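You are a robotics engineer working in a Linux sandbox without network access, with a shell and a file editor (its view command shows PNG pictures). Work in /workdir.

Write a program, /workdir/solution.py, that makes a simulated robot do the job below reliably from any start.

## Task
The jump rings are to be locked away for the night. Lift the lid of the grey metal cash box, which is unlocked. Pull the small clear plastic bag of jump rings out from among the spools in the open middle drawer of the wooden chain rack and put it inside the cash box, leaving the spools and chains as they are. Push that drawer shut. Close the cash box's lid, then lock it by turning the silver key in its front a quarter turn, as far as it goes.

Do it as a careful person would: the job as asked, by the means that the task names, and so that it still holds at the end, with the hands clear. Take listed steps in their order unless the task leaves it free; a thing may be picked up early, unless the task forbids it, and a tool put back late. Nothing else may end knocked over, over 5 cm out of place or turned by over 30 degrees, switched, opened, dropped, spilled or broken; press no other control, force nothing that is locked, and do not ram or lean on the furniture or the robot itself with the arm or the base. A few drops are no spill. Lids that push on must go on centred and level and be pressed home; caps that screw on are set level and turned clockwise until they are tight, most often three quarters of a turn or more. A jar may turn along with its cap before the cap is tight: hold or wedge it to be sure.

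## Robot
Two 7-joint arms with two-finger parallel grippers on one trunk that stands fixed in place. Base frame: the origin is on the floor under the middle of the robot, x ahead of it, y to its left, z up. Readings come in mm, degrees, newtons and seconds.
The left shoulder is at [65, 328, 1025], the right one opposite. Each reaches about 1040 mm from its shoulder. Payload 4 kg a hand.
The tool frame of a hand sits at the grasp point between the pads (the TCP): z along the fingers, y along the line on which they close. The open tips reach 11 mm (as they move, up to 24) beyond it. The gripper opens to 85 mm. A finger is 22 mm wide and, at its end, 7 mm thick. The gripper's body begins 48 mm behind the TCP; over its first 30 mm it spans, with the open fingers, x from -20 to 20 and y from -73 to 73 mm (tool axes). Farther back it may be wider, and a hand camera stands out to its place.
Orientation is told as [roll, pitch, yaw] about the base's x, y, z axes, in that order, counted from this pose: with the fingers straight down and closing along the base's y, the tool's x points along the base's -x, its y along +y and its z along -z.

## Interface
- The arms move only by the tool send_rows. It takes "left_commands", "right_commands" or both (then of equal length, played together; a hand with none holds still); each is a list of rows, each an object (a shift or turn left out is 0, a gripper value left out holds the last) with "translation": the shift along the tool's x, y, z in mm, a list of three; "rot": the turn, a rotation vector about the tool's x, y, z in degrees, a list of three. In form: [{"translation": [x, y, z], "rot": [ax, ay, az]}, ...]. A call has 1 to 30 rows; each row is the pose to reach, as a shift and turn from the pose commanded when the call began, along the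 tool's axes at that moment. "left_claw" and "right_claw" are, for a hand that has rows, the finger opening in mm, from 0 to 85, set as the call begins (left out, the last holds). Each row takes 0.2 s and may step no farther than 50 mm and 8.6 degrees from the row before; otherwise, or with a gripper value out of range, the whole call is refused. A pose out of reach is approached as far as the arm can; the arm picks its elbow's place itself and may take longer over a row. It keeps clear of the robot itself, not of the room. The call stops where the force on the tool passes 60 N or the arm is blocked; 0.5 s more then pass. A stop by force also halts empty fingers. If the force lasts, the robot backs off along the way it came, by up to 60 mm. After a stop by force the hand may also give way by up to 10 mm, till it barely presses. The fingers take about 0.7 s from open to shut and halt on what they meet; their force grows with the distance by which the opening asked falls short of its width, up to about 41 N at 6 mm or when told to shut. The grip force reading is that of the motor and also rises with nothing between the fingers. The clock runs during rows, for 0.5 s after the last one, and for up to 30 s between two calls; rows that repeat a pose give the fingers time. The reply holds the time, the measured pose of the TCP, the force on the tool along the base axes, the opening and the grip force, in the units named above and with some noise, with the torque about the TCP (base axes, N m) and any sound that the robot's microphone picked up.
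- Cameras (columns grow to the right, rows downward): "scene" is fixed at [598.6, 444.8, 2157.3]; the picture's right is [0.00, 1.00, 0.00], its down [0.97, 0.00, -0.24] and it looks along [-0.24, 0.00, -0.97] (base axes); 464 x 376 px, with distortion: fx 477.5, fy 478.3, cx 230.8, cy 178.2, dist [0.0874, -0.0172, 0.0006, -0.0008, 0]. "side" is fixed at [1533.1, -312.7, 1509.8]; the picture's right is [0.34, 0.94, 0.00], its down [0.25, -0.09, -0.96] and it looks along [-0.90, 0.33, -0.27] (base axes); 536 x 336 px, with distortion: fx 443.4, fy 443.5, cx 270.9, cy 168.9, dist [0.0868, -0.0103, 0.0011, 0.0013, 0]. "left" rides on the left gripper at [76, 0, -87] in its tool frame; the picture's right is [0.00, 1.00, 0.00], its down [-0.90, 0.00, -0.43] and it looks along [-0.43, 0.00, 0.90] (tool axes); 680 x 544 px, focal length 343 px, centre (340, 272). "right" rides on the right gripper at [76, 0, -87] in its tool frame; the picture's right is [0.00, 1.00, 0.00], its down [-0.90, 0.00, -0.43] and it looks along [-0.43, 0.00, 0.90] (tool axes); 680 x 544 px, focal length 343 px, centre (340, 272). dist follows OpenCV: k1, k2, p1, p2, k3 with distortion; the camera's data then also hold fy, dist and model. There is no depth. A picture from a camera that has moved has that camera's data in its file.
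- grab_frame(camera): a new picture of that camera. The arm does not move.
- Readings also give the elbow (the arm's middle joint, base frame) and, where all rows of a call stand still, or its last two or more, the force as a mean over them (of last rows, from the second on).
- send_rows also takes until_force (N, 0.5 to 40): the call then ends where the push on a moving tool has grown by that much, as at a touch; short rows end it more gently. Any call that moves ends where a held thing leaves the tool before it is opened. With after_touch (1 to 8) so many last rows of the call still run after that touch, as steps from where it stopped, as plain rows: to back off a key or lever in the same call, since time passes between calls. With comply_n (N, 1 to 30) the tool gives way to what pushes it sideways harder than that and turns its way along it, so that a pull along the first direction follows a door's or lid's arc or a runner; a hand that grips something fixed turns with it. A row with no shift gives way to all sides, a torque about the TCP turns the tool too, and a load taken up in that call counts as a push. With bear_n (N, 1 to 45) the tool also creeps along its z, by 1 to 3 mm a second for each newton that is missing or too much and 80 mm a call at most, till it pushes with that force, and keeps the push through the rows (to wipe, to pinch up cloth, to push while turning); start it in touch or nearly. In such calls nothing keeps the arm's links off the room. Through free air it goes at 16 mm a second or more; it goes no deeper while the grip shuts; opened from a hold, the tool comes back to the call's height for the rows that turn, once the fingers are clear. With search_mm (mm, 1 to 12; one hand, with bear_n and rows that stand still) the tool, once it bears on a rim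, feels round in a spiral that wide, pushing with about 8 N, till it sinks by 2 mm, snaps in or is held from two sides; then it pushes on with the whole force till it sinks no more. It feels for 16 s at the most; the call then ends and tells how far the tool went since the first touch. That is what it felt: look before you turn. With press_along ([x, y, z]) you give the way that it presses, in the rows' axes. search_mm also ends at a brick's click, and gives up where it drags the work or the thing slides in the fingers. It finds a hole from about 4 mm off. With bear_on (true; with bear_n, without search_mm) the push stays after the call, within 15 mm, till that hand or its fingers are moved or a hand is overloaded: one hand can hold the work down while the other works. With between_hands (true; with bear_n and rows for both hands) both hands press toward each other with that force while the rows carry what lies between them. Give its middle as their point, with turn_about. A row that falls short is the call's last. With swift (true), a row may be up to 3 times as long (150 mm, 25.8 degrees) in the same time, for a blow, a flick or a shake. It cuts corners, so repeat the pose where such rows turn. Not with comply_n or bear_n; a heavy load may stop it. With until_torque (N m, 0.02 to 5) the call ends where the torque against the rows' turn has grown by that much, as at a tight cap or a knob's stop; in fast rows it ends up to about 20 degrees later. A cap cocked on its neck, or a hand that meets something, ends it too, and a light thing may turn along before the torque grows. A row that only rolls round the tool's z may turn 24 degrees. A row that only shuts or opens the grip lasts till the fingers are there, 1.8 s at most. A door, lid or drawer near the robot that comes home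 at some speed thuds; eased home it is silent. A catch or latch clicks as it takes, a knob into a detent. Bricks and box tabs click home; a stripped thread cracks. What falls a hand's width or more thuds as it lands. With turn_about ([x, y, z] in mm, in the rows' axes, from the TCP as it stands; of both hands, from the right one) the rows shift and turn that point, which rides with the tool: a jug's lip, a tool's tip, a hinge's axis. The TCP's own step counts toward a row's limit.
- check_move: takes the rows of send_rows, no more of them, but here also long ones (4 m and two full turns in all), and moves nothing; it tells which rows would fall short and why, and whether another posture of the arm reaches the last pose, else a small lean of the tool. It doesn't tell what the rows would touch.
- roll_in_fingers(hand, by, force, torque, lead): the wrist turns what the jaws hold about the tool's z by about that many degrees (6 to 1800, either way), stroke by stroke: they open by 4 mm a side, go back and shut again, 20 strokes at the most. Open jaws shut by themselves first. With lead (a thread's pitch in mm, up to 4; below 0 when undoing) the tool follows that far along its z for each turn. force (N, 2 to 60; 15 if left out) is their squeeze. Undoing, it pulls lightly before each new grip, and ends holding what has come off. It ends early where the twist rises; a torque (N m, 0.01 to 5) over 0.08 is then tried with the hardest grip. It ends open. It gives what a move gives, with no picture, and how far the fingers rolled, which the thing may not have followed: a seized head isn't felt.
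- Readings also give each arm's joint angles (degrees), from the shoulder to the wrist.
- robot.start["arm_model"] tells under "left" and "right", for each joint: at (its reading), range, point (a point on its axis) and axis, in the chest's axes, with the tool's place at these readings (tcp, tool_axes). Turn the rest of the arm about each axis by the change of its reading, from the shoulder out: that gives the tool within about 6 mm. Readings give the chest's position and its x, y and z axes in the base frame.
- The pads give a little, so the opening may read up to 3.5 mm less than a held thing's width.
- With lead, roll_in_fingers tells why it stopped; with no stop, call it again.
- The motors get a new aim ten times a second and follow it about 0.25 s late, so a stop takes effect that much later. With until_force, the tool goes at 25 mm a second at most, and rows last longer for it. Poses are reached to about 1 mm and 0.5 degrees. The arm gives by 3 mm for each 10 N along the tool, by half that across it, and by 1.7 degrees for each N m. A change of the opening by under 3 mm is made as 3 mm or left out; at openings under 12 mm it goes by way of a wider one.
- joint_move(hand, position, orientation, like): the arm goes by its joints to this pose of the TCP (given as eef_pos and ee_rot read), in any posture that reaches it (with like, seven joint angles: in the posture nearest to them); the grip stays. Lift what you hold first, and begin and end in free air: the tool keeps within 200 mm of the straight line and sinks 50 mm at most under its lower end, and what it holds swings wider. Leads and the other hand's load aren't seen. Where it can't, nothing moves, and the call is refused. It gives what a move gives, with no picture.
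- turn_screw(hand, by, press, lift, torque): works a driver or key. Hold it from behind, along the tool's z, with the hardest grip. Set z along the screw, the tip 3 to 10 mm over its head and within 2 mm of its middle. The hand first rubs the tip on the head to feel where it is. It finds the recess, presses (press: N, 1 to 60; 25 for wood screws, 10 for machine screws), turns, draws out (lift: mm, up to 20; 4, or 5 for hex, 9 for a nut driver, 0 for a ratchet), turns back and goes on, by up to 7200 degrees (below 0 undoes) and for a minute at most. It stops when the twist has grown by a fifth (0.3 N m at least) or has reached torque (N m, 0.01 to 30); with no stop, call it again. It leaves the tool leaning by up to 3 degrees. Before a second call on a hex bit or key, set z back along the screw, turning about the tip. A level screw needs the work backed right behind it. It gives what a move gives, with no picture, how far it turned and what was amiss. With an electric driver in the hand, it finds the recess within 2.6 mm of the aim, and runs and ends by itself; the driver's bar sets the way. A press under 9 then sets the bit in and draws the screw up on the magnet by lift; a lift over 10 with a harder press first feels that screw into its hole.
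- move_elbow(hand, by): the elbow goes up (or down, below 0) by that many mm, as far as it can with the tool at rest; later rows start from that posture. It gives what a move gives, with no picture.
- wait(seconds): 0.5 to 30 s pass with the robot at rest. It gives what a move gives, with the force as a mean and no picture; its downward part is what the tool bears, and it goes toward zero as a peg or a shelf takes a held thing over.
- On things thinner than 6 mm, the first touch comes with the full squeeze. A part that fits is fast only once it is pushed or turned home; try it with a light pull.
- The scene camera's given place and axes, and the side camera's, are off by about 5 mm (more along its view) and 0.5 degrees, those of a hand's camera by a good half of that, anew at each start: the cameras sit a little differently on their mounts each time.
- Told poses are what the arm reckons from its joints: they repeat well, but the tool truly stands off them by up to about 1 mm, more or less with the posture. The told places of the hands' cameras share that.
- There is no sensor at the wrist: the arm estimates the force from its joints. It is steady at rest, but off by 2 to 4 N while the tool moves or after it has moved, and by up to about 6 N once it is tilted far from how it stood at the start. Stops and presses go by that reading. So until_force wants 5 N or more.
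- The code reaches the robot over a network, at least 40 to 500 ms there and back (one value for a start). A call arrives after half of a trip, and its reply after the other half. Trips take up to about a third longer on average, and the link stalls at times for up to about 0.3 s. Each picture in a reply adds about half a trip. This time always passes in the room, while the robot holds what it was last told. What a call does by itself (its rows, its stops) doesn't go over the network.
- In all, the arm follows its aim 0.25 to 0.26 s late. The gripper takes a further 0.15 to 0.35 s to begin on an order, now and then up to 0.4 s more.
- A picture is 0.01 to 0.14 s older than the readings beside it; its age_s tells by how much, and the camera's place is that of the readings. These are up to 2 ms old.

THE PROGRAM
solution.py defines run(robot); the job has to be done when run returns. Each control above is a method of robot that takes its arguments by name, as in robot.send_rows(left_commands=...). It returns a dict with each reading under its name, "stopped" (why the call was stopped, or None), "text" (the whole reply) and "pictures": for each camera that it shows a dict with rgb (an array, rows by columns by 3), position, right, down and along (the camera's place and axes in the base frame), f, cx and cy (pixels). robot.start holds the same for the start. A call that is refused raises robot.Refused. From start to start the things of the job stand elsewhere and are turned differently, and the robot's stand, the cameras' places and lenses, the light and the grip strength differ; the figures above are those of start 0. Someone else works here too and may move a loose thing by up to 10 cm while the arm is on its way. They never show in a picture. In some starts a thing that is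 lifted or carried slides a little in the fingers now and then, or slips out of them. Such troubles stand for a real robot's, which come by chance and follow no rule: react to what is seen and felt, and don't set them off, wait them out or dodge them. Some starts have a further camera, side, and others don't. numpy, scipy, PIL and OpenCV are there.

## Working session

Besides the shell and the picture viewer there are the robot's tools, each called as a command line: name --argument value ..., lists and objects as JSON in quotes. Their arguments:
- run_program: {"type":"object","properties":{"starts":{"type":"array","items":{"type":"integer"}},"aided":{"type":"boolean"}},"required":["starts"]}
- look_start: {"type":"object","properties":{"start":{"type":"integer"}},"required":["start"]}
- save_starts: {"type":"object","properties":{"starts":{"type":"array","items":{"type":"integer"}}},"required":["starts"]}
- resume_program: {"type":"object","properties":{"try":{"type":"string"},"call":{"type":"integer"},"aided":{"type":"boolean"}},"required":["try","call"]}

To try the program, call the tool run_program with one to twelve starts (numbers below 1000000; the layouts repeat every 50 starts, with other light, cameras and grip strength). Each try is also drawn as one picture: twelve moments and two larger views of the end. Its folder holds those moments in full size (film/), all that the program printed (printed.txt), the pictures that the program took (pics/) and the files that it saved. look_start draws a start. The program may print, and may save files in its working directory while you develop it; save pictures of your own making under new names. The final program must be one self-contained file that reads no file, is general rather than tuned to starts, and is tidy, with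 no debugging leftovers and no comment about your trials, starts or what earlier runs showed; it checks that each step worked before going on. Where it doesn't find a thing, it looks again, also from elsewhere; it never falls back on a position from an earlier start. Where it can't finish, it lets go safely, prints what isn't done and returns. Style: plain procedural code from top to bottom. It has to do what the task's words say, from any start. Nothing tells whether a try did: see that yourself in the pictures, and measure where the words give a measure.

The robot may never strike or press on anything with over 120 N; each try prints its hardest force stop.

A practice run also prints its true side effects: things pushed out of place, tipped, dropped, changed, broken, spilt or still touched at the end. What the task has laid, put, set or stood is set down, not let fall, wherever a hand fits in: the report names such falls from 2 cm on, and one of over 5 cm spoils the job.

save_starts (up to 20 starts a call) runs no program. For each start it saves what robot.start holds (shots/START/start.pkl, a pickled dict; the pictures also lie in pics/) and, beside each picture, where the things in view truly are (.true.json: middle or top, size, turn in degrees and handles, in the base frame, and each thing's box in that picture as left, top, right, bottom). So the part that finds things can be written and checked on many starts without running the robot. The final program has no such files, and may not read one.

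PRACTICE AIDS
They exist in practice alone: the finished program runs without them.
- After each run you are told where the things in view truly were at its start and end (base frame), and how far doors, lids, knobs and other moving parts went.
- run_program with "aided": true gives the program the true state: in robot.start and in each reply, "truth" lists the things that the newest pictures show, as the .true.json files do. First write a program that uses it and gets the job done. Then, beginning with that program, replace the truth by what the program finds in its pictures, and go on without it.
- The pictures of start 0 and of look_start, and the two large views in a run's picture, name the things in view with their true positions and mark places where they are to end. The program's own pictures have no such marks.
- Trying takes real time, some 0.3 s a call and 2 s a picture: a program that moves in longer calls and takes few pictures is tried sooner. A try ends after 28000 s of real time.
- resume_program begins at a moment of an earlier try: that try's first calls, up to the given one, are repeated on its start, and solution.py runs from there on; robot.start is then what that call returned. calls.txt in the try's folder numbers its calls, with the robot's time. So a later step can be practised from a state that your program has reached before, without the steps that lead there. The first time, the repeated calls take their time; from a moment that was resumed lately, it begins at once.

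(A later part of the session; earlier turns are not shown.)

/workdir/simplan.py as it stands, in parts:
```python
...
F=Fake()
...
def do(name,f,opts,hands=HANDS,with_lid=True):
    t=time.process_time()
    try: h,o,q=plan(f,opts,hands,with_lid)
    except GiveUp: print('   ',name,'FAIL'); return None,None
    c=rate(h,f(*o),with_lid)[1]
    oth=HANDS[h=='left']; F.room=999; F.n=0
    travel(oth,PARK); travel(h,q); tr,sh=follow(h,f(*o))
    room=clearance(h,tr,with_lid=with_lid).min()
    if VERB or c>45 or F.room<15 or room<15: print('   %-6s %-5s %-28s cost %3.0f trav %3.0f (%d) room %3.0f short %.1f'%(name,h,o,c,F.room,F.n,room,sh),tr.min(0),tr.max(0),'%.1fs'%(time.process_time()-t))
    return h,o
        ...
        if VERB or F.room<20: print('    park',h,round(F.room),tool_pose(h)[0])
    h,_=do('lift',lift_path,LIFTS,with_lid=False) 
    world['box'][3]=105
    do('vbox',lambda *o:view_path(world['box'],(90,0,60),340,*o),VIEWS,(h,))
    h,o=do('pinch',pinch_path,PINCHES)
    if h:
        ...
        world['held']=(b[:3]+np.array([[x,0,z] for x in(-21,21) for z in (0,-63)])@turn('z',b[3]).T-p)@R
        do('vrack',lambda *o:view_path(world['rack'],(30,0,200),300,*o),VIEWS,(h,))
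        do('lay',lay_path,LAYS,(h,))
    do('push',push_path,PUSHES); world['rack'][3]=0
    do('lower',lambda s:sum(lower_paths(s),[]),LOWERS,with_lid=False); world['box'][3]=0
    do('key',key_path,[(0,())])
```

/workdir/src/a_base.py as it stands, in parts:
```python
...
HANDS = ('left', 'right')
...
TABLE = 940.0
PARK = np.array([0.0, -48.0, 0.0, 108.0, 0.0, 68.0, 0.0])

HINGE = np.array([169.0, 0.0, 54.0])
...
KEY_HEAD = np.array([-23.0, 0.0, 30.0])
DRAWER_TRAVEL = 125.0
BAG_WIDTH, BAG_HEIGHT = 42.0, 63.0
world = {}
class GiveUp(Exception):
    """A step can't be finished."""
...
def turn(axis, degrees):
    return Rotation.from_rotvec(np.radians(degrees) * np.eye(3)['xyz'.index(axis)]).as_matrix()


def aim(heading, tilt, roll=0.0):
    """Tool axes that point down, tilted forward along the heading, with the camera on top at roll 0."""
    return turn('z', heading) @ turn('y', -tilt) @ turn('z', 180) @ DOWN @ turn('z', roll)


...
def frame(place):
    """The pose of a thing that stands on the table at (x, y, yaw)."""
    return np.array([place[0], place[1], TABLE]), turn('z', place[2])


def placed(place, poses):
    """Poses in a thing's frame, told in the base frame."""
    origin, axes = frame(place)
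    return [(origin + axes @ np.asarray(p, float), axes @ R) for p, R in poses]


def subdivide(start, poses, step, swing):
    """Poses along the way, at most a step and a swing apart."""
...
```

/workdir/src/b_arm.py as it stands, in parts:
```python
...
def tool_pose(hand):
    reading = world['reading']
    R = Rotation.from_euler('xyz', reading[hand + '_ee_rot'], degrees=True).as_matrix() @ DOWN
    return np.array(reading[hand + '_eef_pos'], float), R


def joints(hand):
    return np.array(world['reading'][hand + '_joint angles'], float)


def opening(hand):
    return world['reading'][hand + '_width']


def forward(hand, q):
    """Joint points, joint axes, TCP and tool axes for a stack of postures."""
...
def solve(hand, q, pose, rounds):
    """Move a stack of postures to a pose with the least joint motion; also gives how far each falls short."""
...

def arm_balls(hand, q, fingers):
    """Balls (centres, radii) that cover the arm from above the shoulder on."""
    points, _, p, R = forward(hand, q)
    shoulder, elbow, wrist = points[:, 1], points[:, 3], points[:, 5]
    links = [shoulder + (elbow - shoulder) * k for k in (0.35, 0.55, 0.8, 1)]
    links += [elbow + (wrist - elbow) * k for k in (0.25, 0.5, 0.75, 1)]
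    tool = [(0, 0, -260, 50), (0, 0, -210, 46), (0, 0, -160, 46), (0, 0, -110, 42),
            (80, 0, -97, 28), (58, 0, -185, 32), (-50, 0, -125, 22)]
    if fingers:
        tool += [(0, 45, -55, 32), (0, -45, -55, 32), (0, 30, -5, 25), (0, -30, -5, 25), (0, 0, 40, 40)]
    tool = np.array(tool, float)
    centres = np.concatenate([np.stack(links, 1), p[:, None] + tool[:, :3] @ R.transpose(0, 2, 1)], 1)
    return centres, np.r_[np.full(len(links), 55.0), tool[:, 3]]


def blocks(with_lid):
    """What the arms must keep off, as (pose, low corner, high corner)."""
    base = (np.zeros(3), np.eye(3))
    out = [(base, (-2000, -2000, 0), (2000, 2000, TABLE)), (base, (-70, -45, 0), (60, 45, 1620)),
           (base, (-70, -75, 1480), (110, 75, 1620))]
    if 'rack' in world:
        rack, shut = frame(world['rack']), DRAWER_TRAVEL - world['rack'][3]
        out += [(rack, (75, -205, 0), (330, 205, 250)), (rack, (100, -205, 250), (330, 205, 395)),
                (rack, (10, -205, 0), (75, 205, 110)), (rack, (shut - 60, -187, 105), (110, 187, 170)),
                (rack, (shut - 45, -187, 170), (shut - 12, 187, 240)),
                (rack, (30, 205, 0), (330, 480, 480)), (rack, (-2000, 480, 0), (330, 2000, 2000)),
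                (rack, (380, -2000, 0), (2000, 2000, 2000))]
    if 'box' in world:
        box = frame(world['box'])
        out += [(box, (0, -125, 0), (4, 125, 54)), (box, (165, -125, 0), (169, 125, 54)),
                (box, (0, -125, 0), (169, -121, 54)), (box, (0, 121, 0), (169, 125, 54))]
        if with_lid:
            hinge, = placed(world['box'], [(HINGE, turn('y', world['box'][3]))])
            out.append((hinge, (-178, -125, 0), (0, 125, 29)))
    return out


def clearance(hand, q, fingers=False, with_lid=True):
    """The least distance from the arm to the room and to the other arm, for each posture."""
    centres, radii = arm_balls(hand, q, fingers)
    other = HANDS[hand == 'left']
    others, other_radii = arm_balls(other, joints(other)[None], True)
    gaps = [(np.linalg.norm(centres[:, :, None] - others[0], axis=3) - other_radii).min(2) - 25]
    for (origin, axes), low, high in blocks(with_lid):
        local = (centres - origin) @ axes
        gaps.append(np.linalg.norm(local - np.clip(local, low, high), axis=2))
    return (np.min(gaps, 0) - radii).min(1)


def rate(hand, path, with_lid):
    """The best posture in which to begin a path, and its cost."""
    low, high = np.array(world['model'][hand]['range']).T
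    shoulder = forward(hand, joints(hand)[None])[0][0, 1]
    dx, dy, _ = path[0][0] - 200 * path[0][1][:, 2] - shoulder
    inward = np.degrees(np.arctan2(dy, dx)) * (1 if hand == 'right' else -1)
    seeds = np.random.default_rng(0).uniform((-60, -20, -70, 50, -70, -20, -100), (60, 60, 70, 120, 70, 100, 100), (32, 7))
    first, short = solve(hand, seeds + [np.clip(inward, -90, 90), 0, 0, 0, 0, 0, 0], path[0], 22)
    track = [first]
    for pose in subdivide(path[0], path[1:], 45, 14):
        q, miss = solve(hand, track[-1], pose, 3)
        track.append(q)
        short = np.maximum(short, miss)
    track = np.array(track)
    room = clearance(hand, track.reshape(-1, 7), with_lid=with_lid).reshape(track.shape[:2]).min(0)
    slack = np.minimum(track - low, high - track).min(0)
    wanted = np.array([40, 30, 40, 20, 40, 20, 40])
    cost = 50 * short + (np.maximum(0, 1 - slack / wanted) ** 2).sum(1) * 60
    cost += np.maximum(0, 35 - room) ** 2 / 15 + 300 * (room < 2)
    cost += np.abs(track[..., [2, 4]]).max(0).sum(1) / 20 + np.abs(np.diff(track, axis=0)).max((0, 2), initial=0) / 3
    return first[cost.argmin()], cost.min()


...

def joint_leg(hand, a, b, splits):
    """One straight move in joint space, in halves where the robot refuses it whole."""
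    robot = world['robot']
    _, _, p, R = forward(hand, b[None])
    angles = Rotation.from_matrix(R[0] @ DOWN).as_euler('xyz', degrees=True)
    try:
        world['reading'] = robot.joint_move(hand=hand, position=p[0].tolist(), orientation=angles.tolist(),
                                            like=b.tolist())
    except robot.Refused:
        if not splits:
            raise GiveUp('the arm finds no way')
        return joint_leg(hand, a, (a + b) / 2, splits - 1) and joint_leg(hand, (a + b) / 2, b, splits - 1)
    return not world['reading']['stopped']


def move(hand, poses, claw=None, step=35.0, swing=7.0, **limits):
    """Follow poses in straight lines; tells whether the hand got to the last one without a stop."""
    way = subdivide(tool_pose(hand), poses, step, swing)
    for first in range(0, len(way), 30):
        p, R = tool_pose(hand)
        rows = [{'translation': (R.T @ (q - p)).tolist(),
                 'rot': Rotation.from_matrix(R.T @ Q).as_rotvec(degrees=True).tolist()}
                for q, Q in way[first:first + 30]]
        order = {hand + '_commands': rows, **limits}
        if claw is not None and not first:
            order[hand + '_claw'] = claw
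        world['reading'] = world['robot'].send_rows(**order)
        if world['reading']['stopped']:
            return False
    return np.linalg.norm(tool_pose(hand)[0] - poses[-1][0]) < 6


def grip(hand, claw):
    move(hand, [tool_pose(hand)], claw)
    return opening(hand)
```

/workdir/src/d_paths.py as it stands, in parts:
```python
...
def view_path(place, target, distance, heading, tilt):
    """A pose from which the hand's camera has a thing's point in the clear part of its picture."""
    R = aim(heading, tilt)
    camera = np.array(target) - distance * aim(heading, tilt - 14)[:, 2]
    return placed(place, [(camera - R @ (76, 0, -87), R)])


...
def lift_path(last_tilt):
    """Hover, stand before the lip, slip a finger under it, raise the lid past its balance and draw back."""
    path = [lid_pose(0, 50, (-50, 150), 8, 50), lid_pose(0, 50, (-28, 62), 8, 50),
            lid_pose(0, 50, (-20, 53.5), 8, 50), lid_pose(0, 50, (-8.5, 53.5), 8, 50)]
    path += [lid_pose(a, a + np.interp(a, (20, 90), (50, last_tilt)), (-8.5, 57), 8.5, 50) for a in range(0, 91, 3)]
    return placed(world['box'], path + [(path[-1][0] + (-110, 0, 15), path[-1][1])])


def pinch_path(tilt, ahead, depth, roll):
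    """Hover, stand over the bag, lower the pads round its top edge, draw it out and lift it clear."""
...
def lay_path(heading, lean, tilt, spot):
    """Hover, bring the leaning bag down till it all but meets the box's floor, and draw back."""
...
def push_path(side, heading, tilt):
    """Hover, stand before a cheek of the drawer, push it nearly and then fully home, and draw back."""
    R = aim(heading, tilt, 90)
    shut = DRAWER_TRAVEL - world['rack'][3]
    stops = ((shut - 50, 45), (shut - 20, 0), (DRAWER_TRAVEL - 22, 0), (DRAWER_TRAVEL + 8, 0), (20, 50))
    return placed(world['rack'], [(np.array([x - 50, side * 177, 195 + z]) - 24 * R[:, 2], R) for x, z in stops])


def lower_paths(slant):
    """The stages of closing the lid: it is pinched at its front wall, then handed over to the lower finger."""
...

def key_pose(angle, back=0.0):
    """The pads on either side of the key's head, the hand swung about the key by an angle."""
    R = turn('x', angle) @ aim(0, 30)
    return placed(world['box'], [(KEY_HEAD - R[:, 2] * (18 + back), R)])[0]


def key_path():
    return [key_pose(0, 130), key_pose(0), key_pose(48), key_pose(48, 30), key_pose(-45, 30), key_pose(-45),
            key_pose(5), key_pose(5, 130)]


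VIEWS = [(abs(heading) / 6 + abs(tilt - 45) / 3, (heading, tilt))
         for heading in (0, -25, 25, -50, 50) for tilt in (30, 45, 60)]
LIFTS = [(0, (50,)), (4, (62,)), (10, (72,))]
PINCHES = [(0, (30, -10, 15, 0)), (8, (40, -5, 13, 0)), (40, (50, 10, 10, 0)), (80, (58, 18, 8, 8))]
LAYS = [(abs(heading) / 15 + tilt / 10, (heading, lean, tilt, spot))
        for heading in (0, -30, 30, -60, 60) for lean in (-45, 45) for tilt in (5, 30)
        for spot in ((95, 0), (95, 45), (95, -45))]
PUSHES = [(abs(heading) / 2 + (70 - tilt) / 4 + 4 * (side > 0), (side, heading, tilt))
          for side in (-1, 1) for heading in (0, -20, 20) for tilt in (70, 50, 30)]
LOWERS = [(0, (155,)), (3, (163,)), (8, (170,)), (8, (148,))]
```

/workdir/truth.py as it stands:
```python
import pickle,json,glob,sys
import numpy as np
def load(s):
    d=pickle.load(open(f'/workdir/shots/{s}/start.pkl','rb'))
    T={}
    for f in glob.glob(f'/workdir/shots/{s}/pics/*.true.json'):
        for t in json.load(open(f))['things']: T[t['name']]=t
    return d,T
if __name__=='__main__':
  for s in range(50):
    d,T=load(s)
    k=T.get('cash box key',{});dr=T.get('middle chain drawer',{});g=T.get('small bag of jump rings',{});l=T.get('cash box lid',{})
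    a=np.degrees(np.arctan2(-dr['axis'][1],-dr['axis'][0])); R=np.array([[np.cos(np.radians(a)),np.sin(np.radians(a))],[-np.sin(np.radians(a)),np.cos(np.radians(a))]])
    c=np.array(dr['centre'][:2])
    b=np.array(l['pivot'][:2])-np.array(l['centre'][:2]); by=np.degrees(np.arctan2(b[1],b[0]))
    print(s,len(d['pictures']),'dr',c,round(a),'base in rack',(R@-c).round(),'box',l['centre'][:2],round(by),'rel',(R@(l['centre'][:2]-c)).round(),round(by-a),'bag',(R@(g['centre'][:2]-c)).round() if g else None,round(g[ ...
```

```bash
cd /workdir; python - <<'E'
import re
s=open('src/b_arm.py').read()
a=s.index('def arm_balls'); b=s.index('def joint_leg')
new='''def arm_balls(hand, q, fingers):
    """Balls (centres, radii) that cover the arm from above the shoulder on."""
    points, _, p, R = forward(hand, q)
    shoulder, elbow, wrist = points[:, 1], points[:, 3], points[:, 5]
    links = [shoulder + (elbow - shoulder) * k for k in (0.35, 0.55, 0.8, 1)]
    links += [elbow + (wrist - elbow) * k for k in (0.25, 0.5, 0.75, 1)]
    tool = [(0, 0, -260, 50), (0, 0, -210, 46), (0, 0, -160, 46), (0, 0, -115, 38),
            (80, 0, -97, 28), (58, 0, -185, 32), (-50, 0, -125, 20)]
    if fingers:
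        tool += [(0, 45, -55, 30), (0, -45, -55, 30), (0, 30, -5, 25), (0, -30, -5, 25), (0, 0, 10, 20)]
        tool += [(*corner, 10) for corner in world.get('held', ())]
    tool = np.array(tool, float)
    centres = np.concatenate([np.stack(links, 1), p[:, None] + tool[:, :3] @ R.transpose(0, 2, 1)], 1)
    return centres, np.r_[np.full(len(links), 55.0), tool[:, 3]]


def blocks(moving):
    """What the arms must keep off, as (pose, low corner, high corner), but for the part that is being moved."""
    base = (np.zeros(3), np.eye(3))
    out = [(base, (-2000, -2000, 0), (2000, 2000, TABLE - 15)), (base, (-70, -45, 0), (60, 45, 1620)),
           (base, (-70, -75, 1480), (110, 75, 1620))]
    if 'rack' in world:
        rack = frame(world['rack'])
        shut = DRAWER_TRAVEL - world['rack'][3] * (moving != 'drawer')
        out += [(rack, (75, -205, 0), (330, 205, 250)), (rack, (100, -205, 250), (330, 205, 395)),
                (rack, (20, -205, 0), (75, 205, 110)), (rack, (shut - 60, -187, 105), (110, 187, 185)),
                (rack, (shut - 35, -187, 185), (shut - 19, 187, 230)),
                (rack, (shut - 50, 170, 185), (shut - 10, 187, 240)),
                (rack, (shut - 50, -187, 185), (shut - 10, -170, 240)),
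                (rack, (30, 205, 0), (330, 480, 480)), (rack, (-2000, 480, 0), (330, 2000, 2000)),
                (rack, (380, -2000, 0), (2000, 2000, 2000))]
    if 'box' in world:
        box = frame(world['box'])
        out += [(box, (0, -125, 0), (4, 125, 54)), (box, (165, -125, 0), (169, 125, 54)),
                (box, (0, -125, 0), (169, -121, 54)), (box, (0, 121, 0), (169, 125, 54))]
        if moving != 'lid':
            hinge, = placed(world['box'], [(HINGE, turn('y', world['box'][3]))])
            out.append((hinge, (-178, -125, 0), (0, 125, 29)))
    return out


def clearance(hand, q, fingers=False, moving=None):
    """The least distance from the arm to the room and to the other arm, for each posture."""
    centres, radii = arm_balls(hand, q, fingers)
    other = HANDS[hand == 'left']
    others, other_radii = arm_balls(other, PARK[None], True)
    gaps = [(np.linalg.norm(centres[:, :, None] - others[0], axis=3) - other_radii).min(2) - 25]
    for (origin, axes), low, high in blocks(moving):
        local = (centres - origin) @ axes
        gaps.append(np.linalg.norm(local - np.clip(local, low, high), axis=2))
    return (np.min(gaps, 0) - radii).min(1)


def rate(hand, path, moving):
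    """The best posture in which to begin a path, and its cost."""
    low, high = np.array(world['model'][hand]['range']).T
    shoulder = forward(hand, PARK[None])[0][0, 1]
    dx, dy, _ = path[0][0] - 200 * path[0][1][:, 2] - shoulder
    upright = np.array([np.degrees(np.arctan2(dy, dx)) * (1 if hand == 'right' else -1), 10, 0, 90, 0, 45, 0])
    scatter = np.random.default_rng(0).uniform(-1, 1, (40, 7)) * (70, 45, 70, 35, 80, 70, 110)
    first, short = solve(hand, np.clip(upright + scatter * np.linspace(0, 1.3, 40)[:, None], low, high), path[0], 22)
    track = [first]
    for pose in subdivide(path[0], path[1:], 45, 14):
        q, miss = solve(hand, track[-1], pose, 3)
        track.append(q)
        short = np.maximum(short, miss)
    track = np.array(track)
    room = clearance(hand, track.reshape(-1, 7), moving=moving).reshape(track.shape[:2]).min(0)
    slack = np.minimum(track - low, high - track).min(0)
    cost = 50 * short + 60 * (np.maximum(0, 1 - slack / (40, 30, 40, 20, 40, 20, 40)) ** 2).sum(1)
    cost += np.maximum(0, 35 - room) ** 2 / 15 + 400 * (room < 0)
    cost += np.abs(first - upright)[:, [0, 2, 4]] @ (0.05, 0.1, 0.04)
    cost += np.abs(np.diff(track, axis=0)).max((0, 2), initial=0) / 3
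    return first[cost.argmin()], cost.min()


def plan(path_of, options, hands=HANDS, moving=None):
    """Choose the hand, option and posture that suit a path best. Options are (extra cost, arguments)."""
    best = (400, None)
    for extra, option in sorted(options, key=lambda o: o[0]):
        for hand in hands:
            if extra < best[0]:
                q, cost = rate(hand, path_of(*option), moving)
                if cost + extra < best[0]:
                    best = (cost + extra, (hand, option, q))
    if best[1] is None:
        raise GiveUp('it is out of reach')
    return best[1]


def travel(hand, goal):
    """Go through free air to a posture, by the clearest of a few routes; tells whether it came to no stop."""
    start = joints(hand)
    middle = (start + goal) / 2
    routes = [[start, middle - [0, lean, 0, bend, 0, 0, 0], goal] for lean, bend in
              ((0, 0), (12, 0), (25, 0), (25, -20), (12, 20), (40, 0))] + [[start, PARK, goal]]
    scores = []
    for rank, route in enumerate(routes):
        line = np.concatenate([np.linspace(a, b, 10) for a, b in zip(route, route[1:])])
        room = np.minimum(clearance(hand, line, fingers=True), 45)
        scores.append(room.min() + room.mean() - 4 * min(rank, 1) - rank / 2)
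    choice = int(np.argmax(scores))
    route = routes[choice] if choice else [start, goal]
    return all(np.abs(b - a).max() < 1 or joint_leg(hand, a, b, 3) for a, b in zip(route, route[1:]))


'''
open('src/b_arm.py','w').write(s[:a]+new+s[b:])
s=open('src/d_paths.py').read()
a=s.index('def key_pose'); b=s.index('VIEWS =')
s=s[:a]+'''def key_path(first, last, tilt):
    """Hover, stand off the key, take its head between the pads, swing it through, and draw back."""
    path = []
    for angle, back in [(first / 2, 135), (first, 40)] + [(a, 0) for a in np.linspace(first, last, 18)] \\
            + [(last, 30), (last / 2, 135)]:
        R = turn('x', angle) @ aim(0, tilt)
        path.append((KEY_HEAD - R[:, 2] * (18 + back), R))
    return placed(world['box'], path)


'''+s[b:]
s=s.replace("stops = ((shut - 50, 45),","stops = ((shut - 75, 70),").replace("(20, 50))","(0, 70))")
s=s.rstrip('\n')+"\nTURNS = [(0, (30,)), (6, (20,)), (6, (42,)), (15, (10,))]\n\n"
open('src/d_paths.py','w').write(s)
s=open('simplan.py').read()
s=s.replace('with_lid=True','moving=None').replace('with_lid=with_lid','moving=moving').replace('with_lid=False',"moving='lid'").replace('with_lid','moving').replace("PUSHES);","PUSHES,moving='drawer');")
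s=s.replace("    do('key',key_path,[(0,())])","    do('key1',lambda t:key_path(0,48,t),TURNS); do('key2',lambda t:key_path(-45,3,t),TURNS)")
s=s.replace("        do('lay',lay_path,LAYS,(h,))","        do('lay',lay_path,LAYS,(h,)); del world['held']")
s=s.replace("        do('vrack',lambda *o:view_path(world['rack'],(30,0,200),300,*o),VIEWS,(h,))\n","")
s=s.replace("    h,o=do('pinch'","    do('vrack',lambda *o:view_path(world['rack'],(30,0,200),300,*o),VIEWS,('left',))\n    h,o=do('pinch'")
open('simplan.py','w').write(s)
E
(python simplan.py q $(seq 0 24) > v/p1.txt & python simplan.py q $(seq 25 49) > v/p2.txt; wait); cat v/p1.txt v/p2.txt | cut -c1-200
```

```text
0 [150. 658.  45. 125.] [446. 348.  55.   0.]
   key2   left  (10,)                        cost 143 trav  27 (2) room   9 short 0.2 [-83. -28. -76.  88. -82.  32. -89.] [-36.  20. -32. 143.  30.  87.  42.] 0.7s
1 [521. 359.  -0. 125.] [510. -83.   7.   0.]
   lower  right (170,)                       cost  58 trav  89 (2) room  85 short 0.5 [ -12.   -8.  -49.   87. -139. -103.  -65.] [  7.  39. -35. 134. -20. -24.  44.] 1.7s
   key1   right (20,)                        cost  54 trav  70 (1) room  10 short 0.0 [-36.  -0. -44.  91. -61.  30. -40.] [ 31.  27.  -7. 120.  17.  67.  45.] 0.7s
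2 [521. 359.  -0. 125.] [ 514. -106.    6.    0.]
   lower  right (155,)                       cost  60 trav  92 (2) room  32 short 0.3 [  44.    8.   36.   76.  -16.  -53. -118.] [158.  30. 139. 135.  10.  45. -90.] 1.6s
   key1   right (20,)                        cost  53 trav  62 (2) room  10 short 0.0 [-36.  -1. -39.  93. -62.  31. -39.] [ 28.  26.  -8. 120.  17.  66.  47.] 0.7s
3 [521. 309.  -0. 125.] [ 558. -209.   14.    0.]
   key1   right (30,)                        cost  38 trav  46 (2) room  12 short 0.0 [-37.  -7. -20. 108. -62.  24.   1.] [ 13.  28.   0. 116.  -0.  60.  63.] 0.7s
4 [571. 309.  -0. 125.] [ 569. -100.    9.    0.]
   key1   right (30,)                        cost  45 trav  63 (1) room  12 short 0.0 [-54.   0. -66. 102. -43.  11. -36.] [ 38.  42.   5. 118.  19.  50.  34.] 0.7s
5 [621. 259.  -0. 125.] [ 637. -248.    9.    0.]
6 [571. 309.  -0. 125.] [ 573. -241.   -9.    0.]
   key1   right (30,)                        cost  51 trav  57 (2) room  12 short 0.1 [-54.  -9. -41. 106. -88.  17. -44.] [ 36.  25.  14. 127.  21.  53.  72.] 0.7s
7 [471. 409.  -0. 125.] [461. -12.   8.   0.]
   key1   right (20,)                        cost  64 trav  36 (2) room  10 short 0.1 [ -64.   12. -106.   88.    9.    5.  -68.] [ 17.  40. -42. 125.  37.  73. -34.] 0.7s
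8 [721. 259.  -0. 125.] [ 743. -163.    1.    0.]
9 [521. 259.  -0. 125.] [ 551. -181.   -3.    0.]
   key1   right (30,)                        cost  57 trav  57 (2) room  12 short 0.1 [-45. -11. -38. 106. -93.  16. -48.] [ 45.  23.  15. 130.  23.  54.  75.] 0.7s
10 [571. 609.  -0. 125.] [582.  91.  12.   0.]
   key2   right (42,)                        cost  34 trav  26 (2) room  15 short 0.0 [ 52.  15.  -5.  69.  45.  29. -81.] [ 71.  49.   5.  98.  58.  78. -58.] 0.7s
11 [621. 259.  -0. 125.] [ 634. -198.   10.    0.]
12 [905.  98. -45. 125.] [ 602. -218.  -38.    0.]
   pinch  left  (58, 18, 8, 8)               cost 172 trav  51 (1) room  10 short 1.7 [14. 39. -1.  6.  1. 26.  6.] [14. 63. -0. 48.  2. 52.  7.] 0.3s
13 [521. 259.  -0. 125.] [ 530. -278.    6.    0.]
   lower  right (148,)                       cost  49 trav  92 (2) room  92 short 0.0 [  36.   48.  113.   65. -142.   87.  -47.] [ 59.  65. 139. 137. -81. 101.   9.] 1.7s
   key1   right (30,)                        cost  39 trav  47 (2) room  12 short 0.0 [-36. -12.  -5. 113. -67.  23.   0.] [  6.  23.   0. 122.  -0.  64.  71.] 0.7s
14 [521. 159.  -0. 125.] [ 565. -279.   -6.    0.]
    park left 19 [ 264.  329. 1273.]
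   lift   right (50,)                        cost  63 trav  51 (2) room  60 short 0.0 [  35.   63.  131.   79. -107.   96.  -51.] [ 52.  80. 148. 133. -88. 110. -17.] 0.8s
   key1   right (30,)                        cost  42 trav  43 (2) room  12 short 0.0 [-62.  -7. -42. 109. -72.  21. -34.] [ 14.  27.  -0. 123.  20.  54.  64.] 0.7s
15 [521. 309.  -0. 125.] [ 518. -135.   13.    0.]
   lower  right (155,)                       cost  55 trav  79 (2) room  33 short 0.0 [  53.   56.  121.   77. -151.   85.  -49.] [ 76.  83. 144. 136. -84. 100.  -9.] 1.7s
   key1   right (30,)                        cost  41 trav  33 (2) room  12 short 0.0 [-35.  -8. -29. 111. -73.  21. -29.] [ 30.  24.   0. 124.  18.  55.  67.] 0.7s
16 [571. 359.  -0. 125.] [ 561. -135.   -1.    0.]
   key1   right (30,)                        cost  55 trav  58 (2) room  12 short 0.0 [ -76.    5. -112.  101.   29.   -2.  -74.] [ -4.  42. -48. 127.  54.  56. -54.] 0.7s
17 [521. 459.  -0. 125.] [539. -42.   5.   0.]
   key1   right (30,)                        cost  54 trav  70 (1) room  12 short 0.1 [ -59.   11. -108.   96.   37.  -10.  -78.] [ 11.  34. -44. 127.  54.  62. -65.] 0.7s
18 [521. 359.  -0. 125.] [555. -81.  11.   0.]
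   key1   right (30,)                        cost  45 trav  54 (1) room  12 short 0.0 [-43.  -1. -57. 102. -66.  16. -36.] [ 49.  36.  13. 120.  17.  51.  54.] 0.7s
19 [471. 409.  -0. 125.] [488. -27.   3.   0.]
   key1   right (20,)                        cost  63 trav  49 (2) room  10 short 0.0 [ -59.   16. -103.   85.   17.    4.  -71.] [ 14.  39. -45. 125.  41.  75. -46.] 0.7s
20 [521. 359.  -0. 125.] [ 530. -127.    3.    0.]
   key1   right (30,)                        cost  56 trav  56 (2) room  12 short 0.1 [-38. -11. -37. 106. -92.  17. -48.] [ 51.  22.  14. 129.  23.  54.  75.] 0.7s
21 [721. 259.  -0. 125.] [ 724. -269.    1.    0.]
22 [521. 259.  -0. 125.] [ 522. -205.   -2.    0.]
   lift   right (50,)                        cost  47 trav  70 (1) room  71 short 0.2 [-127.  -25. -107.   82.  -42.   -5.  -77.] [-51.  -8. -47. 134. -26.  42. -67.] 0.8s
   lower  right (155,)                       cost  67 trav  88 (2) room  42 short 0.0 [  46.   58.  129.   81. -144.   85.  -52.] [ 72.  90. 152. 139. -79. 100. -19.] 1.6s
   key1   right (30,)                        cost  57 trav  37 (2) room  12 short 0.1 [-41. -14. -25. 111. -87.  18. -50.] [ 26.  18.  -2. 132.  29.  53.  75.] 0.7s
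23 [671. 309.  -0. 125.] [ 694. -197.    6.    0.]
24 [521. 359.  -0. 125.] [540. -99.  13.   0.]
   key1   right (30,)                        cost  42 trav  53 (1) room  12 short 0.0 [-42.  -3. -48. 106. -69.  21. -31.] [ 40.  31.   7. 120.  17.  50.  60.] 0.7s
25 [571. 209.  -0. 125.] [ 567. -231.   12.    0.]
   key1   right (30,)                        cost  38 trav  47 (2) room  12 short 0.0 [-38.  -6. -19. 107. -62.  24.   3.] [ 11.  29.   1. 116.  -1.  61.  63.] 0.7s
26 [521. 409.  -0. 125.] [ 556. -114.   16.    0.]
   key1   right (30,)                        cost  41 trav  70 (1) room  12 short 0.0 [-41.  -2. -44. 106. -60.  23. -21.] [ 31.  33.   3. 115.  12.  51.  54.] 0.7s
27 [471. 409.  -0. 125.] [484. -23.   1.   0.]
28 [471. 409.  -0. 125.] [491. -49.  -5.   0.]
29 [621. 259.  -0. 125.] [ 622. -223.   -3.    0.]
   key1   right (30,)                        cost  43 trav  43 (2) room  12 short 0.0 [-67.   4. -67. 100. -32.  12. -36.] [ 19.  44.   1. 116.  20.  50.  24.] 0.7s
30 [521. 409.  -0. 125.] [535.  -3.  11.   0.]
   key1   right (30,)                        cost  48 trav  59 (2) room  12 short 0.0 [-44.  -1. -72.  96. -26.  -3. -48.] [ 57.  42.  10. 122.  22.  55.   7.] 0.7s
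31 [521. 259.  -0. 125.] [ 557. -193.  -10.    0.]
   key1   right (20,)                        cost  58 trav  51 (2) room  10 short 0.1 [-57.  -2. -55.  90. -60.  22. -47.] [ 18.  30.  -9. 122.  19.  68.  41.] 0.7s
32 [571. 409.  -0. 125.] [ 576. -157.  -13.    0.]
   key1   right (20,)                        cost  60 trav  70 (1) room  10 short 0.0 [-69.  13. -88.  83.   4.   6. -64.] [  5.  40. -33. 121.  34.  73. -30.] 0.7s
33 [521. 359.  -0. 125.] [ 521. -151.   15.    0.]
   lower  right (155,)                       cost  53 trav  92 (2) room  36 short 0.0 [  52.   53.  116.   77. -152.   84.  -46.] [ 75.  76. 141. 136. -83.  97.  -3.] 1.7s
   key1   right (30,)                        cost  40 trav  36 (2) room  12 short 0.0 [-31.  -9. -20. 112. -70.  23. -18.] [ 27.  24.   1. 121.  11.  57.  67.] 0.7s
34 [571. 209.  -0. 125.] [ 570. -261.   15.    0.]
35 [521. 259.  -0. 125.] [ 551. -217.   16.    0.]
   key1   right (30,)                        cost  38 trav  57 (2) room  12 short 0.0 [-34.  -8. -13. 108. -62.  24.   9.] [ 11.  28.   1. 118.  -5.  63.  65.] 0.7s
36 [905.  98. -45. 125.] [ 633. -218.  -55.    0.]
   pinch  left  (58, 18, 8, 8)               cost 175 trav  51 (1) room  10 short 1.9 [14. 39. -1.  7.  1. 26.  6.] [14. 63. -0. 48.  2. 52.  7.] 0.3s
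37 [571. 359.  -0. 125.] [ 581. -167.   16.    0.]
38 [671. 309.  -0. 125.] [ 692. -159.    6.    0.]
39 [834.  27. -45. 125.] [ 517. -306.  -54.    0.]
   pinch  left  (50, 10, 10, 0)              cost  54 trav  49 (1) room  23 short 0.3 [ 22.  34.  -1.  18.   8.  38. -15.] [24. 55.  1. 49. 12. 59. -9.] 0.3s
   key1   right (10,)                        cost 134 trav  70 (1) room   4 short 0.2 [-125.   11. -131.   77.    2.   -7.  -88.] [-18.  25. -45. 138.  30.  89. -53.] 0.7s
40 [571. 359.  -0. 125.] [ 582. -126.    9.    0.]
   key1   right (30,)                        cost  43 trav  35 (2) room  12 short 0.0 [-55.   2. -63. 102. -42.  16. -31.] [ 29.  41.   1. 116.  18.  49.  35.] 0.7s
41 [905.  98. -45. 125.] [ 611. -233.  -53.    0.]
   pinch  left  (58, 18, 8, 8)               cost 175 trav  51 (1) room  10 short 1.9 [14. 39. -1.  7.  1. 26.  6.] [14. 63. -0. 48.  2. 52.  7.] 0.3s
   lower  right (163,)                       cost  49 trav  91 (2) room  92 short 0.0 [ -14.   26.  -51.   71. -116. -111.  -50.] [ 12.  41. -30. 106. -72. -79.   0.] 1.6s
42 [621. 259.  -0. 125.] [ 642. -330.    1.    0.]
43 [571. 359.  -0. 125.] [ 580. -158.   -3.    0.]
   key1   right (30,)                        cost  53 trav  61 (2) room  12 short 0.0 [ -75.    8. -110.  100.   32.   -1.  -74.] [ -8.  44. -50. 125.  55.  57. -55.] 0.8s
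44 [521. 259.  -0. 125.] [ 543. -152.   12.    0.]
   key1   right (30,)                        cost  41 trav  38 (2) room  12 short 0.0 [-44.  -5. -39. 109. -67.  22. -26.] [ 26.  29.   1. 120.  15.  54.  62.] 0.7s
45 [521. 359.  -0. 125.] [556. -36. -10.   0.]
46 [ 79. 658.  45. 125.] [436. 362.  52.   0.]
   vrack  left  (25, 45)                     cost   3 trav   9 (2) room  91 short 0.0 [-130.  -33.   12.   99.  -36.   94.   62.] [-130.  -33.   12.   99.  -36.   94.   62.] 0.1s
   lay    left  (-60, 45, 5, (95, -45))      cost   4 trav  -3 (2) room  51 short 0.0 [ 23.  19.   1.  78.  44.  69. -35.] [ 27.  26.   2.  99.  48.  92. -18.] 2.2s
   key2   left  (10,)                        cost 123 trav  33 (2) room   9 short 0.1 [-85. -26. -71.  91. -75.  37. -82.] [-41.  18. -30. 142.  28.  84.  44.] 0.7s
47 [721. 259.  -0. 125.] [ 751. -143.    1.    0.]
48 [721. 359.  -0. 125.] [ 727. -124.    7.    0.]
49 [571. 309.  -0. 125.] [ 617. -196.   14.    0.]
```

```bash
cd /workdir; python - <<'E'
s=open('src/a_base.py').read()
s=s.replace("PARK = np.array([0.0, -48.0, 0.0, 108.0, 0.0, 68.0, 0.0])","PARK = np.array([0.0, -62.0, 0.0, 105.0, 0.0, 82.0, 0.0])")
open('src/a_base.py','w').write(s)
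s=open('src/b_arm.py').read()
a=s.index('def travel'); b=s.index('def joint_leg')
s=s[:a]+'''def travel(hand, goal):
    """Go through free air to a posture, by the clearest of many routes; tells whether it came to no stop."""
    start = joints(hand)
    detours = np.random.default_rng(0).uniform(-1, 1, (80, 7)) * (20, 30, 20, 30, 15, 35, 0) - (0, 15, 0, 0, 0, 0, 0)
    vias = (start + goal) / 2 + detours * np.linspace(0, 1.3, 80)[:, None]
    vias = np.clip(vias, *(np.array(world['model'][hand]['range']) + (5, -5)).T)
    lines = np.concatenate([np.linspace(start, vias, 12), np.linspace(vias, goal, 12)])
    room = np.minimum(clearance(hand, lines.reshape(-1, 7), fingers=True).reshape(24, -1), 50)
    choice = np.argmax(room.min(0) + room.mean(0) - np.linspace(0, 8, 80) - 5 * (np.arange(80) > 0))
    route = [start, vias[choice], goal] if choice else [start, goal]
    return all(np.abs(b - a).max() < 2 or joint_leg(hand, a, b, 3) for a, b in zip(route, route[1:]))


'''+s[b:]
s=s.replace('''                q, cost = rate(hand, path_of(*option), moving)
''','''                q, cost = rate(hand, path_of(*option), moving)
                cost += 8 * (hand != world.get('busy', hand))
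''')
a=s.index('def move('); 
s=s[:a]+'''def move(hand, poses, claw=None, step=35.0, swing=7.0, **limits):
    """Follow poses in straight lines; tells whether the hand got to the last one."""
    way = subdivide(tool_pose(hand), poses, step, swing)
    while way:
        p, R = tool_pose(hand)
        rows = [{'translation': (R.T @ (q - p)).tolist(),
                 'rot': Rotation.from_matrix(R.T @ Q).as_rotvec(degrees=True).tolist()} for q, Q in way[:30]]
        order = {hand + '_commands': rows, **limits}
        if claw is not None:
            order[hand + '_claw'], claw = claw, None
        world['reading'] = world['robot'].send_rows(**order)
        done = len(rows)
        if world['reading']['stopped']:
            if 'held' in world or 'left the tool' not in world['reading']['text']:
                return False
            done = 1 + int(np.argmin([np.linalg.norm(q - tool_pose(hand)[0]) for q, _ in way[:30]]))
        way = subdivide(tool_pose(hand), way[done:], 45, 8.4)
    return np.linalg.norm(tool_pose(hand)[0] - poses[-1][0]) < 6


def grip(hand, claw):
    move(hand, [tool_pose(hand)], claw)
    return opening(hand)


def stand_by(path_of, options, hands=HANDS, moving=None):
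    """Bring the hand that suits a path best to the path's first pose, with the other arm parked."""
    hand, option, posture = plan(path_of, options, hands, moving)
    if world.get('busy', hand) != hand and not travel(world['busy'], PARK):
        raise GiveUp('an arm was stopped on its way')
    world['busy'] = hand
    if not travel(hand, posture) and 'held' not in world:
        raise GiveUp('an arm was stopped on its way')
    return hand, option

'''
open('src/b_arm.py','w').write(s)
s=open('src/d_paths.py').read()
s=s.replace("def key_path(first, last, tilt):","def key_path(first, last, depth, tilt):").replace("R[:, 2] * (18 + back)","R[:, 2] * (24 - depth + back)").replace("np.linspace(first, last, 18)","np.linspace(first, last, 15)")
open('src/d_paths.py','w').write(s)
s=open('simplan.py').read()
s=s.replace("key_path(0,48,t)","key_path(0,42,6,t)").replace("key_path(-45,3,t)","key_path(-22,3,10,t)")
s=s.replace("    travel(oth,PARK);","    world['busy']=h; travel(oth,PARK);").replace("or F.room<15 or room<15","or F.room<20 or room<12")
open('simplan.py','w').write(s)
E
cat > src/e_job.py <<'E'

# ---------------------------------------------------------------- the steps

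def park_arms():
    """Draw both hands back from the bench and fold the arms, cameras on top."""
    for hand in HANDS:
        p, R = tool_pose(hand)
        move(hand, [(p + (-80, 0, 80), R)])
        if not joint_leg(hand, joints(hand), PARK, 3):
            raise GiveUp('an arm was stopped on its way')


def inspect_box(hands=HANDS):
    hand, _ = stand_by(lambda *o: view_path(world['box'], (85, 0, 60), 360, *o), VIEWS, hands)
    look_box(hand, 'over')
    return hand


def open_lid():
    for _ in range(3):
        inspect_box()
        if world['box'][3] > 95:
            return
        hand, option = stand_by(lift_path, LIFTS, moving='lid')
        move(hand, lift_path(*option)[1:2], claw=50)
        look_box(hand, 'lip')
        path = lift_path(*option)
        move(hand, path[1:4], step=10)
        move(hand, path[4:], step=25)
    raise GiveUp('the lid stays down')


def stow_bag():
    hand, _ = stand_by(lambda *o: view_path(world['rack'], (30, 0, 200), 300, *o), VIEWS, ('left',))
    look_rack(hand, 'over')
    hand, option = stand_by(pinch_path, PINCHES)
    grip(hand, 22)
    look_rack(hand, 'hover')
    move(hand, pinch_path(*option)[1:2])
    look_rack(hand, 'near')
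    path = pinch_path(*option)
    move(hand, path[2:3], step=5, until_force=12)
    look_rack(hand, 'at')
    grip(hand, 0)
    p, R = tool_pose(hand)
    corners = [(x * BAG_WIDTH / 2, 0, -z * BAG_HEIGHT) for x in (-1, 1) for z in (0, 1)]
    world['held'] = (world['bag'][:3] + corners @ turn('z', world['bag'][3]).T - p) @ R
    move(hand, path[3:4], step=6)
    move(hand, path[4:], step=20)
    look_rack(hand, 'lifted')
    hand, option = stand_by(lay_path, LAYS, (hand,))
    look_box(hand, 'lay')
    path = lay_path(*option)
    move(hand, path[1:2], step=25)
    move(hand, path[2:3], step=5)
    look_box(hand, 'laid')
    del world['held']
    for claw in (12, 28, 44):
        grip(hand, claw)
    look_box(hand, 'let')
    move(hand, path[3:], step=20)
    inspect_box()


def shut_drawer():
    hand, option = stand_by(push_path, PUSHES, moving='drawer')
    path = push_path(*option)
    move(hand, path[1:2], claw=0)
    look_rack(hand, 'push')
    move(hand, path[2:3], step=10)
    move(hand, path[3:4], step=4, until_force=15)
    move(hand, path[4:])
    world['rack'][3] = 0
    hand, _ = stand_by(lambda *o: view_path(world['rack'], (90, 0, 200), 330, *o), VIEWS, (hand,))
    look_rack(hand, 'shut')


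def close_lid():
    inspect_box()
    hand, option = stand_by(lambda slant: sum(lower_paths(slant), []), LOWERS, moving='lid')
    move(hand, lower_paths(*option)[1], claw=34)
    look_box(hand, 'rim')
    stages = lower_paths(*option)
    move(hand, stages[1] + stages[2], step=10)
    grip(hand, 9)
    move(hand, stages[3])
    look_box(hand, 'pinched')
    for claw in (23, 30, 44):
        grip(hand, claw)
    look_box(hand, 'rest', False)
    move(hand, stages[4], step=10)
    look_box(hand, 'half')
    stages = lower_paths(*option)
    move(hand, stages[5], step=10)
    look_box(hand, 'down')
    move(hand, stages[6], step=20)
    world['box'][3] = 0


def lock_box():
    for first, last, depth, claw in ((0, 42, 6, 34), (-22, 3, 10, 30)):
        hand, option = stand_by(lambda tilt: key_path(first, last, depth, tilt), TURNS)
        grip(hand, claw)
        look_box(hand, 'keyhover')
        move(hand, key_path(first, last, depth, *option)[1:2])
        look_box(hand, 'key')
        path = key_path(first, last, depth, *option)
        move(hand, path[1:3], step=10)
        grip(hand, 0)
        move(hand, path[3:-2])
        look_box(hand, 'turned')
        grip(hand, 30 if last > 20 else 20)
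        move(hand, path[-2:])
    inspect_box()


def run(robot):
    world.update(robot=robot, reading=robot.start, model=robot.start['arm_model'])
    park_arms()
    survey()
    open_lid()
    stow_bag()
    shut_drawer()
    close_lid()
    lock_box()
    travel(world['busy'], PARK)
E
cat > src/x_log.py <<'E'

# ---- development overlay: logging
import pickle, time
np.set_printoptions(precision=1, suppress=True, linewidth=220)
class Logged:
    def __init__(s, robot): s.r = robot; s.start = robot.start; s.Refused = robot.Refused; s.n = 0
    def __getattr__(s, name):
        def call(**kw):
            h = kw.get('hand') or ('left' if 'left_commands' in kw else 'right')
            try: r = getattr(s.r, name)(**kw)
            except s.Refused as e:
                print('REFUSED', name, e); raise
            s.n += 1
            if name in ('send_rows', 'joint_move'):
                ex = [l[:200] for l in r['text'].split('\n') if not l.startswith(('left_', 'right_', 'clock', 'chest')) and 'joints allow' not in l]
                pred = ''
                if name == 'joint_move': pred = ' dq %.0f' % np.abs(np.array(kw['like']) - r[h + '_joint angles']).max()
                elif 'reading' in world:
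                    p, R = tool_pose(h); q = joints(h)[None]
                    for row in kw[h + '_commands']: q, _ = solve(h, q, (p + R @ row['translation'], R @ Rotation.from_rotvec(row['rot'], degrees=True).as_matrix()), 3)
                    pred = ' dq %.0f' % np.abs(q[0] - r[h + '_joint angles']).max()
                print('%3d %s %s t%.0f' % (s.n, name[0], h[0], r['clock']), np.array(r[h + '_eef_pos']), 'F', np.array(r[h + '_contact_force']), 'w', r[h + '_width'], 'q', np.round(r[h + '_joint angles']).astype(int), pred, ex or '')
            return r
        return call
_run, _plan = run, plan
def run(robot): _run(Logged(robot))
def plan(path_of, options, hands=HANDS, moving=None):
    out = _plan(path_of, options, hands, moving); print('PLAN', path_of.__name__, out[0], out[1], out[2].round()); return out
COUNT = [0]
def keep(reply, cam, tag):
    COUNT[0] += 1; name = '%02d_%s_%s' % (COUNT[0], cam, tag); p = dict(reply['pictures'][cam])
    cv2.imwrite(name + '.png', p.pop('rgb')[:, :, ::-1])
    pickle.dump((p, {k: v for k, v in reply.items() if k != 'pictures'}, {k: v for k, v in world.items() if k in ('box', 'rack', 'bag', 'held')}), open(name + '.pkl', 'wb'))
    return name
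E
cat > src/y_truth.py <<'E'

# ---- development overlay: true places instead of vision
def true_places(r, update=True):
    T = {t['name']: t for t in r['truth']}; out = []
    if 'cash box lid' in T:
        l = T['cash box lid']; yaw = np.degrees(np.arctan2(-l['axis'][0], l['axis'][1]))
        box = np.array([*(np.array(l['pivot']) - turn('z', yaw) @ HINGE)[:2], yaw, l['now']])
        if 'cash box key' in T:
            k = np.array(T['cash box key']['pivot']); d = l['pivot'] - k; box[2] = (yaw + np.degrees(np.arctan2(d[1], d[0]))) / 2; box[:2] = k[:2]; out += ['key', T['cash box key']['now']]
        if update: world['box'] = box
        out += ['box', box]
    if 'middle chain drawer' in T:
        dr = T['middle chain drawer']; a = np.degrees(np.arctan2(-dr['axis'][1], -dr['axis'][0]))
        world['rack'] = np.array([*(dr['centre'] + np.array(dr['axis']) * (125 - dr['now']))[:2], a, dr['now']]); out += ['rack', world['rack']]
    if 'small bag of jump rings' in T:
        g = T['small bag of jump rings']; out += ['bag', g['centre'], g.get('yaw'), g.get('tilt'), g.get('foot_top_z')]
        if 'bag' not in world and 'rack' in world:
            o, A = frame(world['rack']); world['bag'] = np.r_[o + A @ (39.3, 40.7, 203), world['rack'][2] + 31]
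    return out
def look(cam, tag, update=True):
    r = world['robot'].grab_frame(camera=cam); name = keep(r, cam, tag); print('   LOOK', name, *true_places(r, update))
def look_box(hand, tag, update=True): look(hand, 'box' + tag, update)
def look_rack(hand, tag): look(hand, 'rack' + tag)
def survey():
    true_places(world['robot'].start)
    for cam in ('scene', 'side', 'left', 'right'): look(cam, 'survey')
E
(python simplan.py q $(seq 0 24) > v/p1.txt & python simplan.py q $(seq 25 49) > v/p2.txt; wait); cat v/p1.txt v/p2.txt | cut -c1-200 | grep -B1 "^ " | grep -v "^--"; cat src/{a_base,b_arm,d_paths,e_job,x_log,y_truth}.py > solution.py
```

```text
12 [905.  98. -45. 125.] [ 602. -218.  -38.    0.]
   pinch  left  (58, 18, 8, 8)               cost 172 trav  51 (1) room  10 short 1.7 [14. 39. -1.  6.  1. 26.  6.] [14. 63. -0. 48.  2. 52.  7.] 0.4s
13 [521. 259.  -0. 125.] [ 530. -278.    6.    0.]
   lower  right (148,)                       cost  49 trav  92 (2) room  92 short 0.0 [  36.   48.  113.   65. -142.   87.  -47.] [ 59.  65. 139. 137. -81. 101.   9.] 1.8s
14 [521. 159.  -0. 125.] [ 565. -279.   -6.    0.]
    park left -3 [ 157.  329. 1275.]
   lift   right (50,)                        cost  63 trav  48 (1) room  60 short 0.0 [  35.   63.  131.   79. -107.   96.  -51.] [ 52.  80. 148. 133. -88. 110. -17.] 0.9s
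15 [521. 309.  -0. 125.] [ 518. -135.   13.    0.]
   lower  right (155,)                       cost  55 trav  79 (2) room  33 short 0.0 [  53.   56.  121.   77. -151.   85.  -49.] [ 76.  83. 144. 136. -84. 100.  -9.] 1.8s
22 [521. 259.  -0. 125.] [ 522. -205.   -2.    0.]
   lift   right (50,)                        cost  47 trav  70 (1) room  71 short 0.2 [-127.  -25. -107.   82.  -42.   -5.  -77.] [-51.  -8. -47. 134. -26.  42. -67.] 0.9s
   lower  right (155,)                       cost  67 trav  92 (2) room  42 short 0.0 [  46.   58.  129.   81. -144.   85.  -52.] [ 72.  90. 152. 139. -79. 100. -19.] 1.8s
33 [521. 359.  -0. 125.] [ 521. -151.   15.    0.]
   lower  right (155,)                       cost  53 trav  92 (2) room  36 short 0.0 [  52.   53.  116.   77. -152.   84.  -46.] [ 75.  76. 141. 136. -83.  97.  -3.] 1.7s
36 [905.  98. -45. 125.] [ 633. -218.  -55.    0.]
   pinch  left  (58, 18, 8, 8)               cost 175 trav  51 (1) room  10 short 1.9 [14. 39. -1.  7.  1. 26.  6.] [14. 63. -0. 48.  2. 52.  7.] 0.4s
39 [834.  27. -45. 125.] [ 517. -306.  -54.    0.]
   pinch  left  (50, 10, 10, 0)              cost  54 trav  49 (1) room  23 short 0.3 [ 22.  34.  -1.  18.   8.  38. -15.] [24. 55.  1. 49. 12. 59. -9.] 0.4s
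   key1   right (10,)                        cost  84 trav  70 (1) room  13 short 0.3 [-120.    9. -127.   77.    0.    3.  -88.] [-18.  25. -45. 133.  30.  89. -54.] 0.8s
41 [905.  98. -45. 125.] [ 611. -233.  -53.    0.]
   pinch  left  (58, 18, 8, 8)               cost 175 trav  51 (1) room  10 short 1.9 [14. 39. -1.  7.  1. 26.  6.] [14. 63. -0. 48.  2. 52.  7.] 0.4s
   lower  right (163,)                       cost  49 trav  91 (2) room  92 short 0.0 [ -14.   26.  -51.   71. -116. -111.  -50.] [ 12.  41. -30. 106. -72. -79.   0.] 1.7s
```

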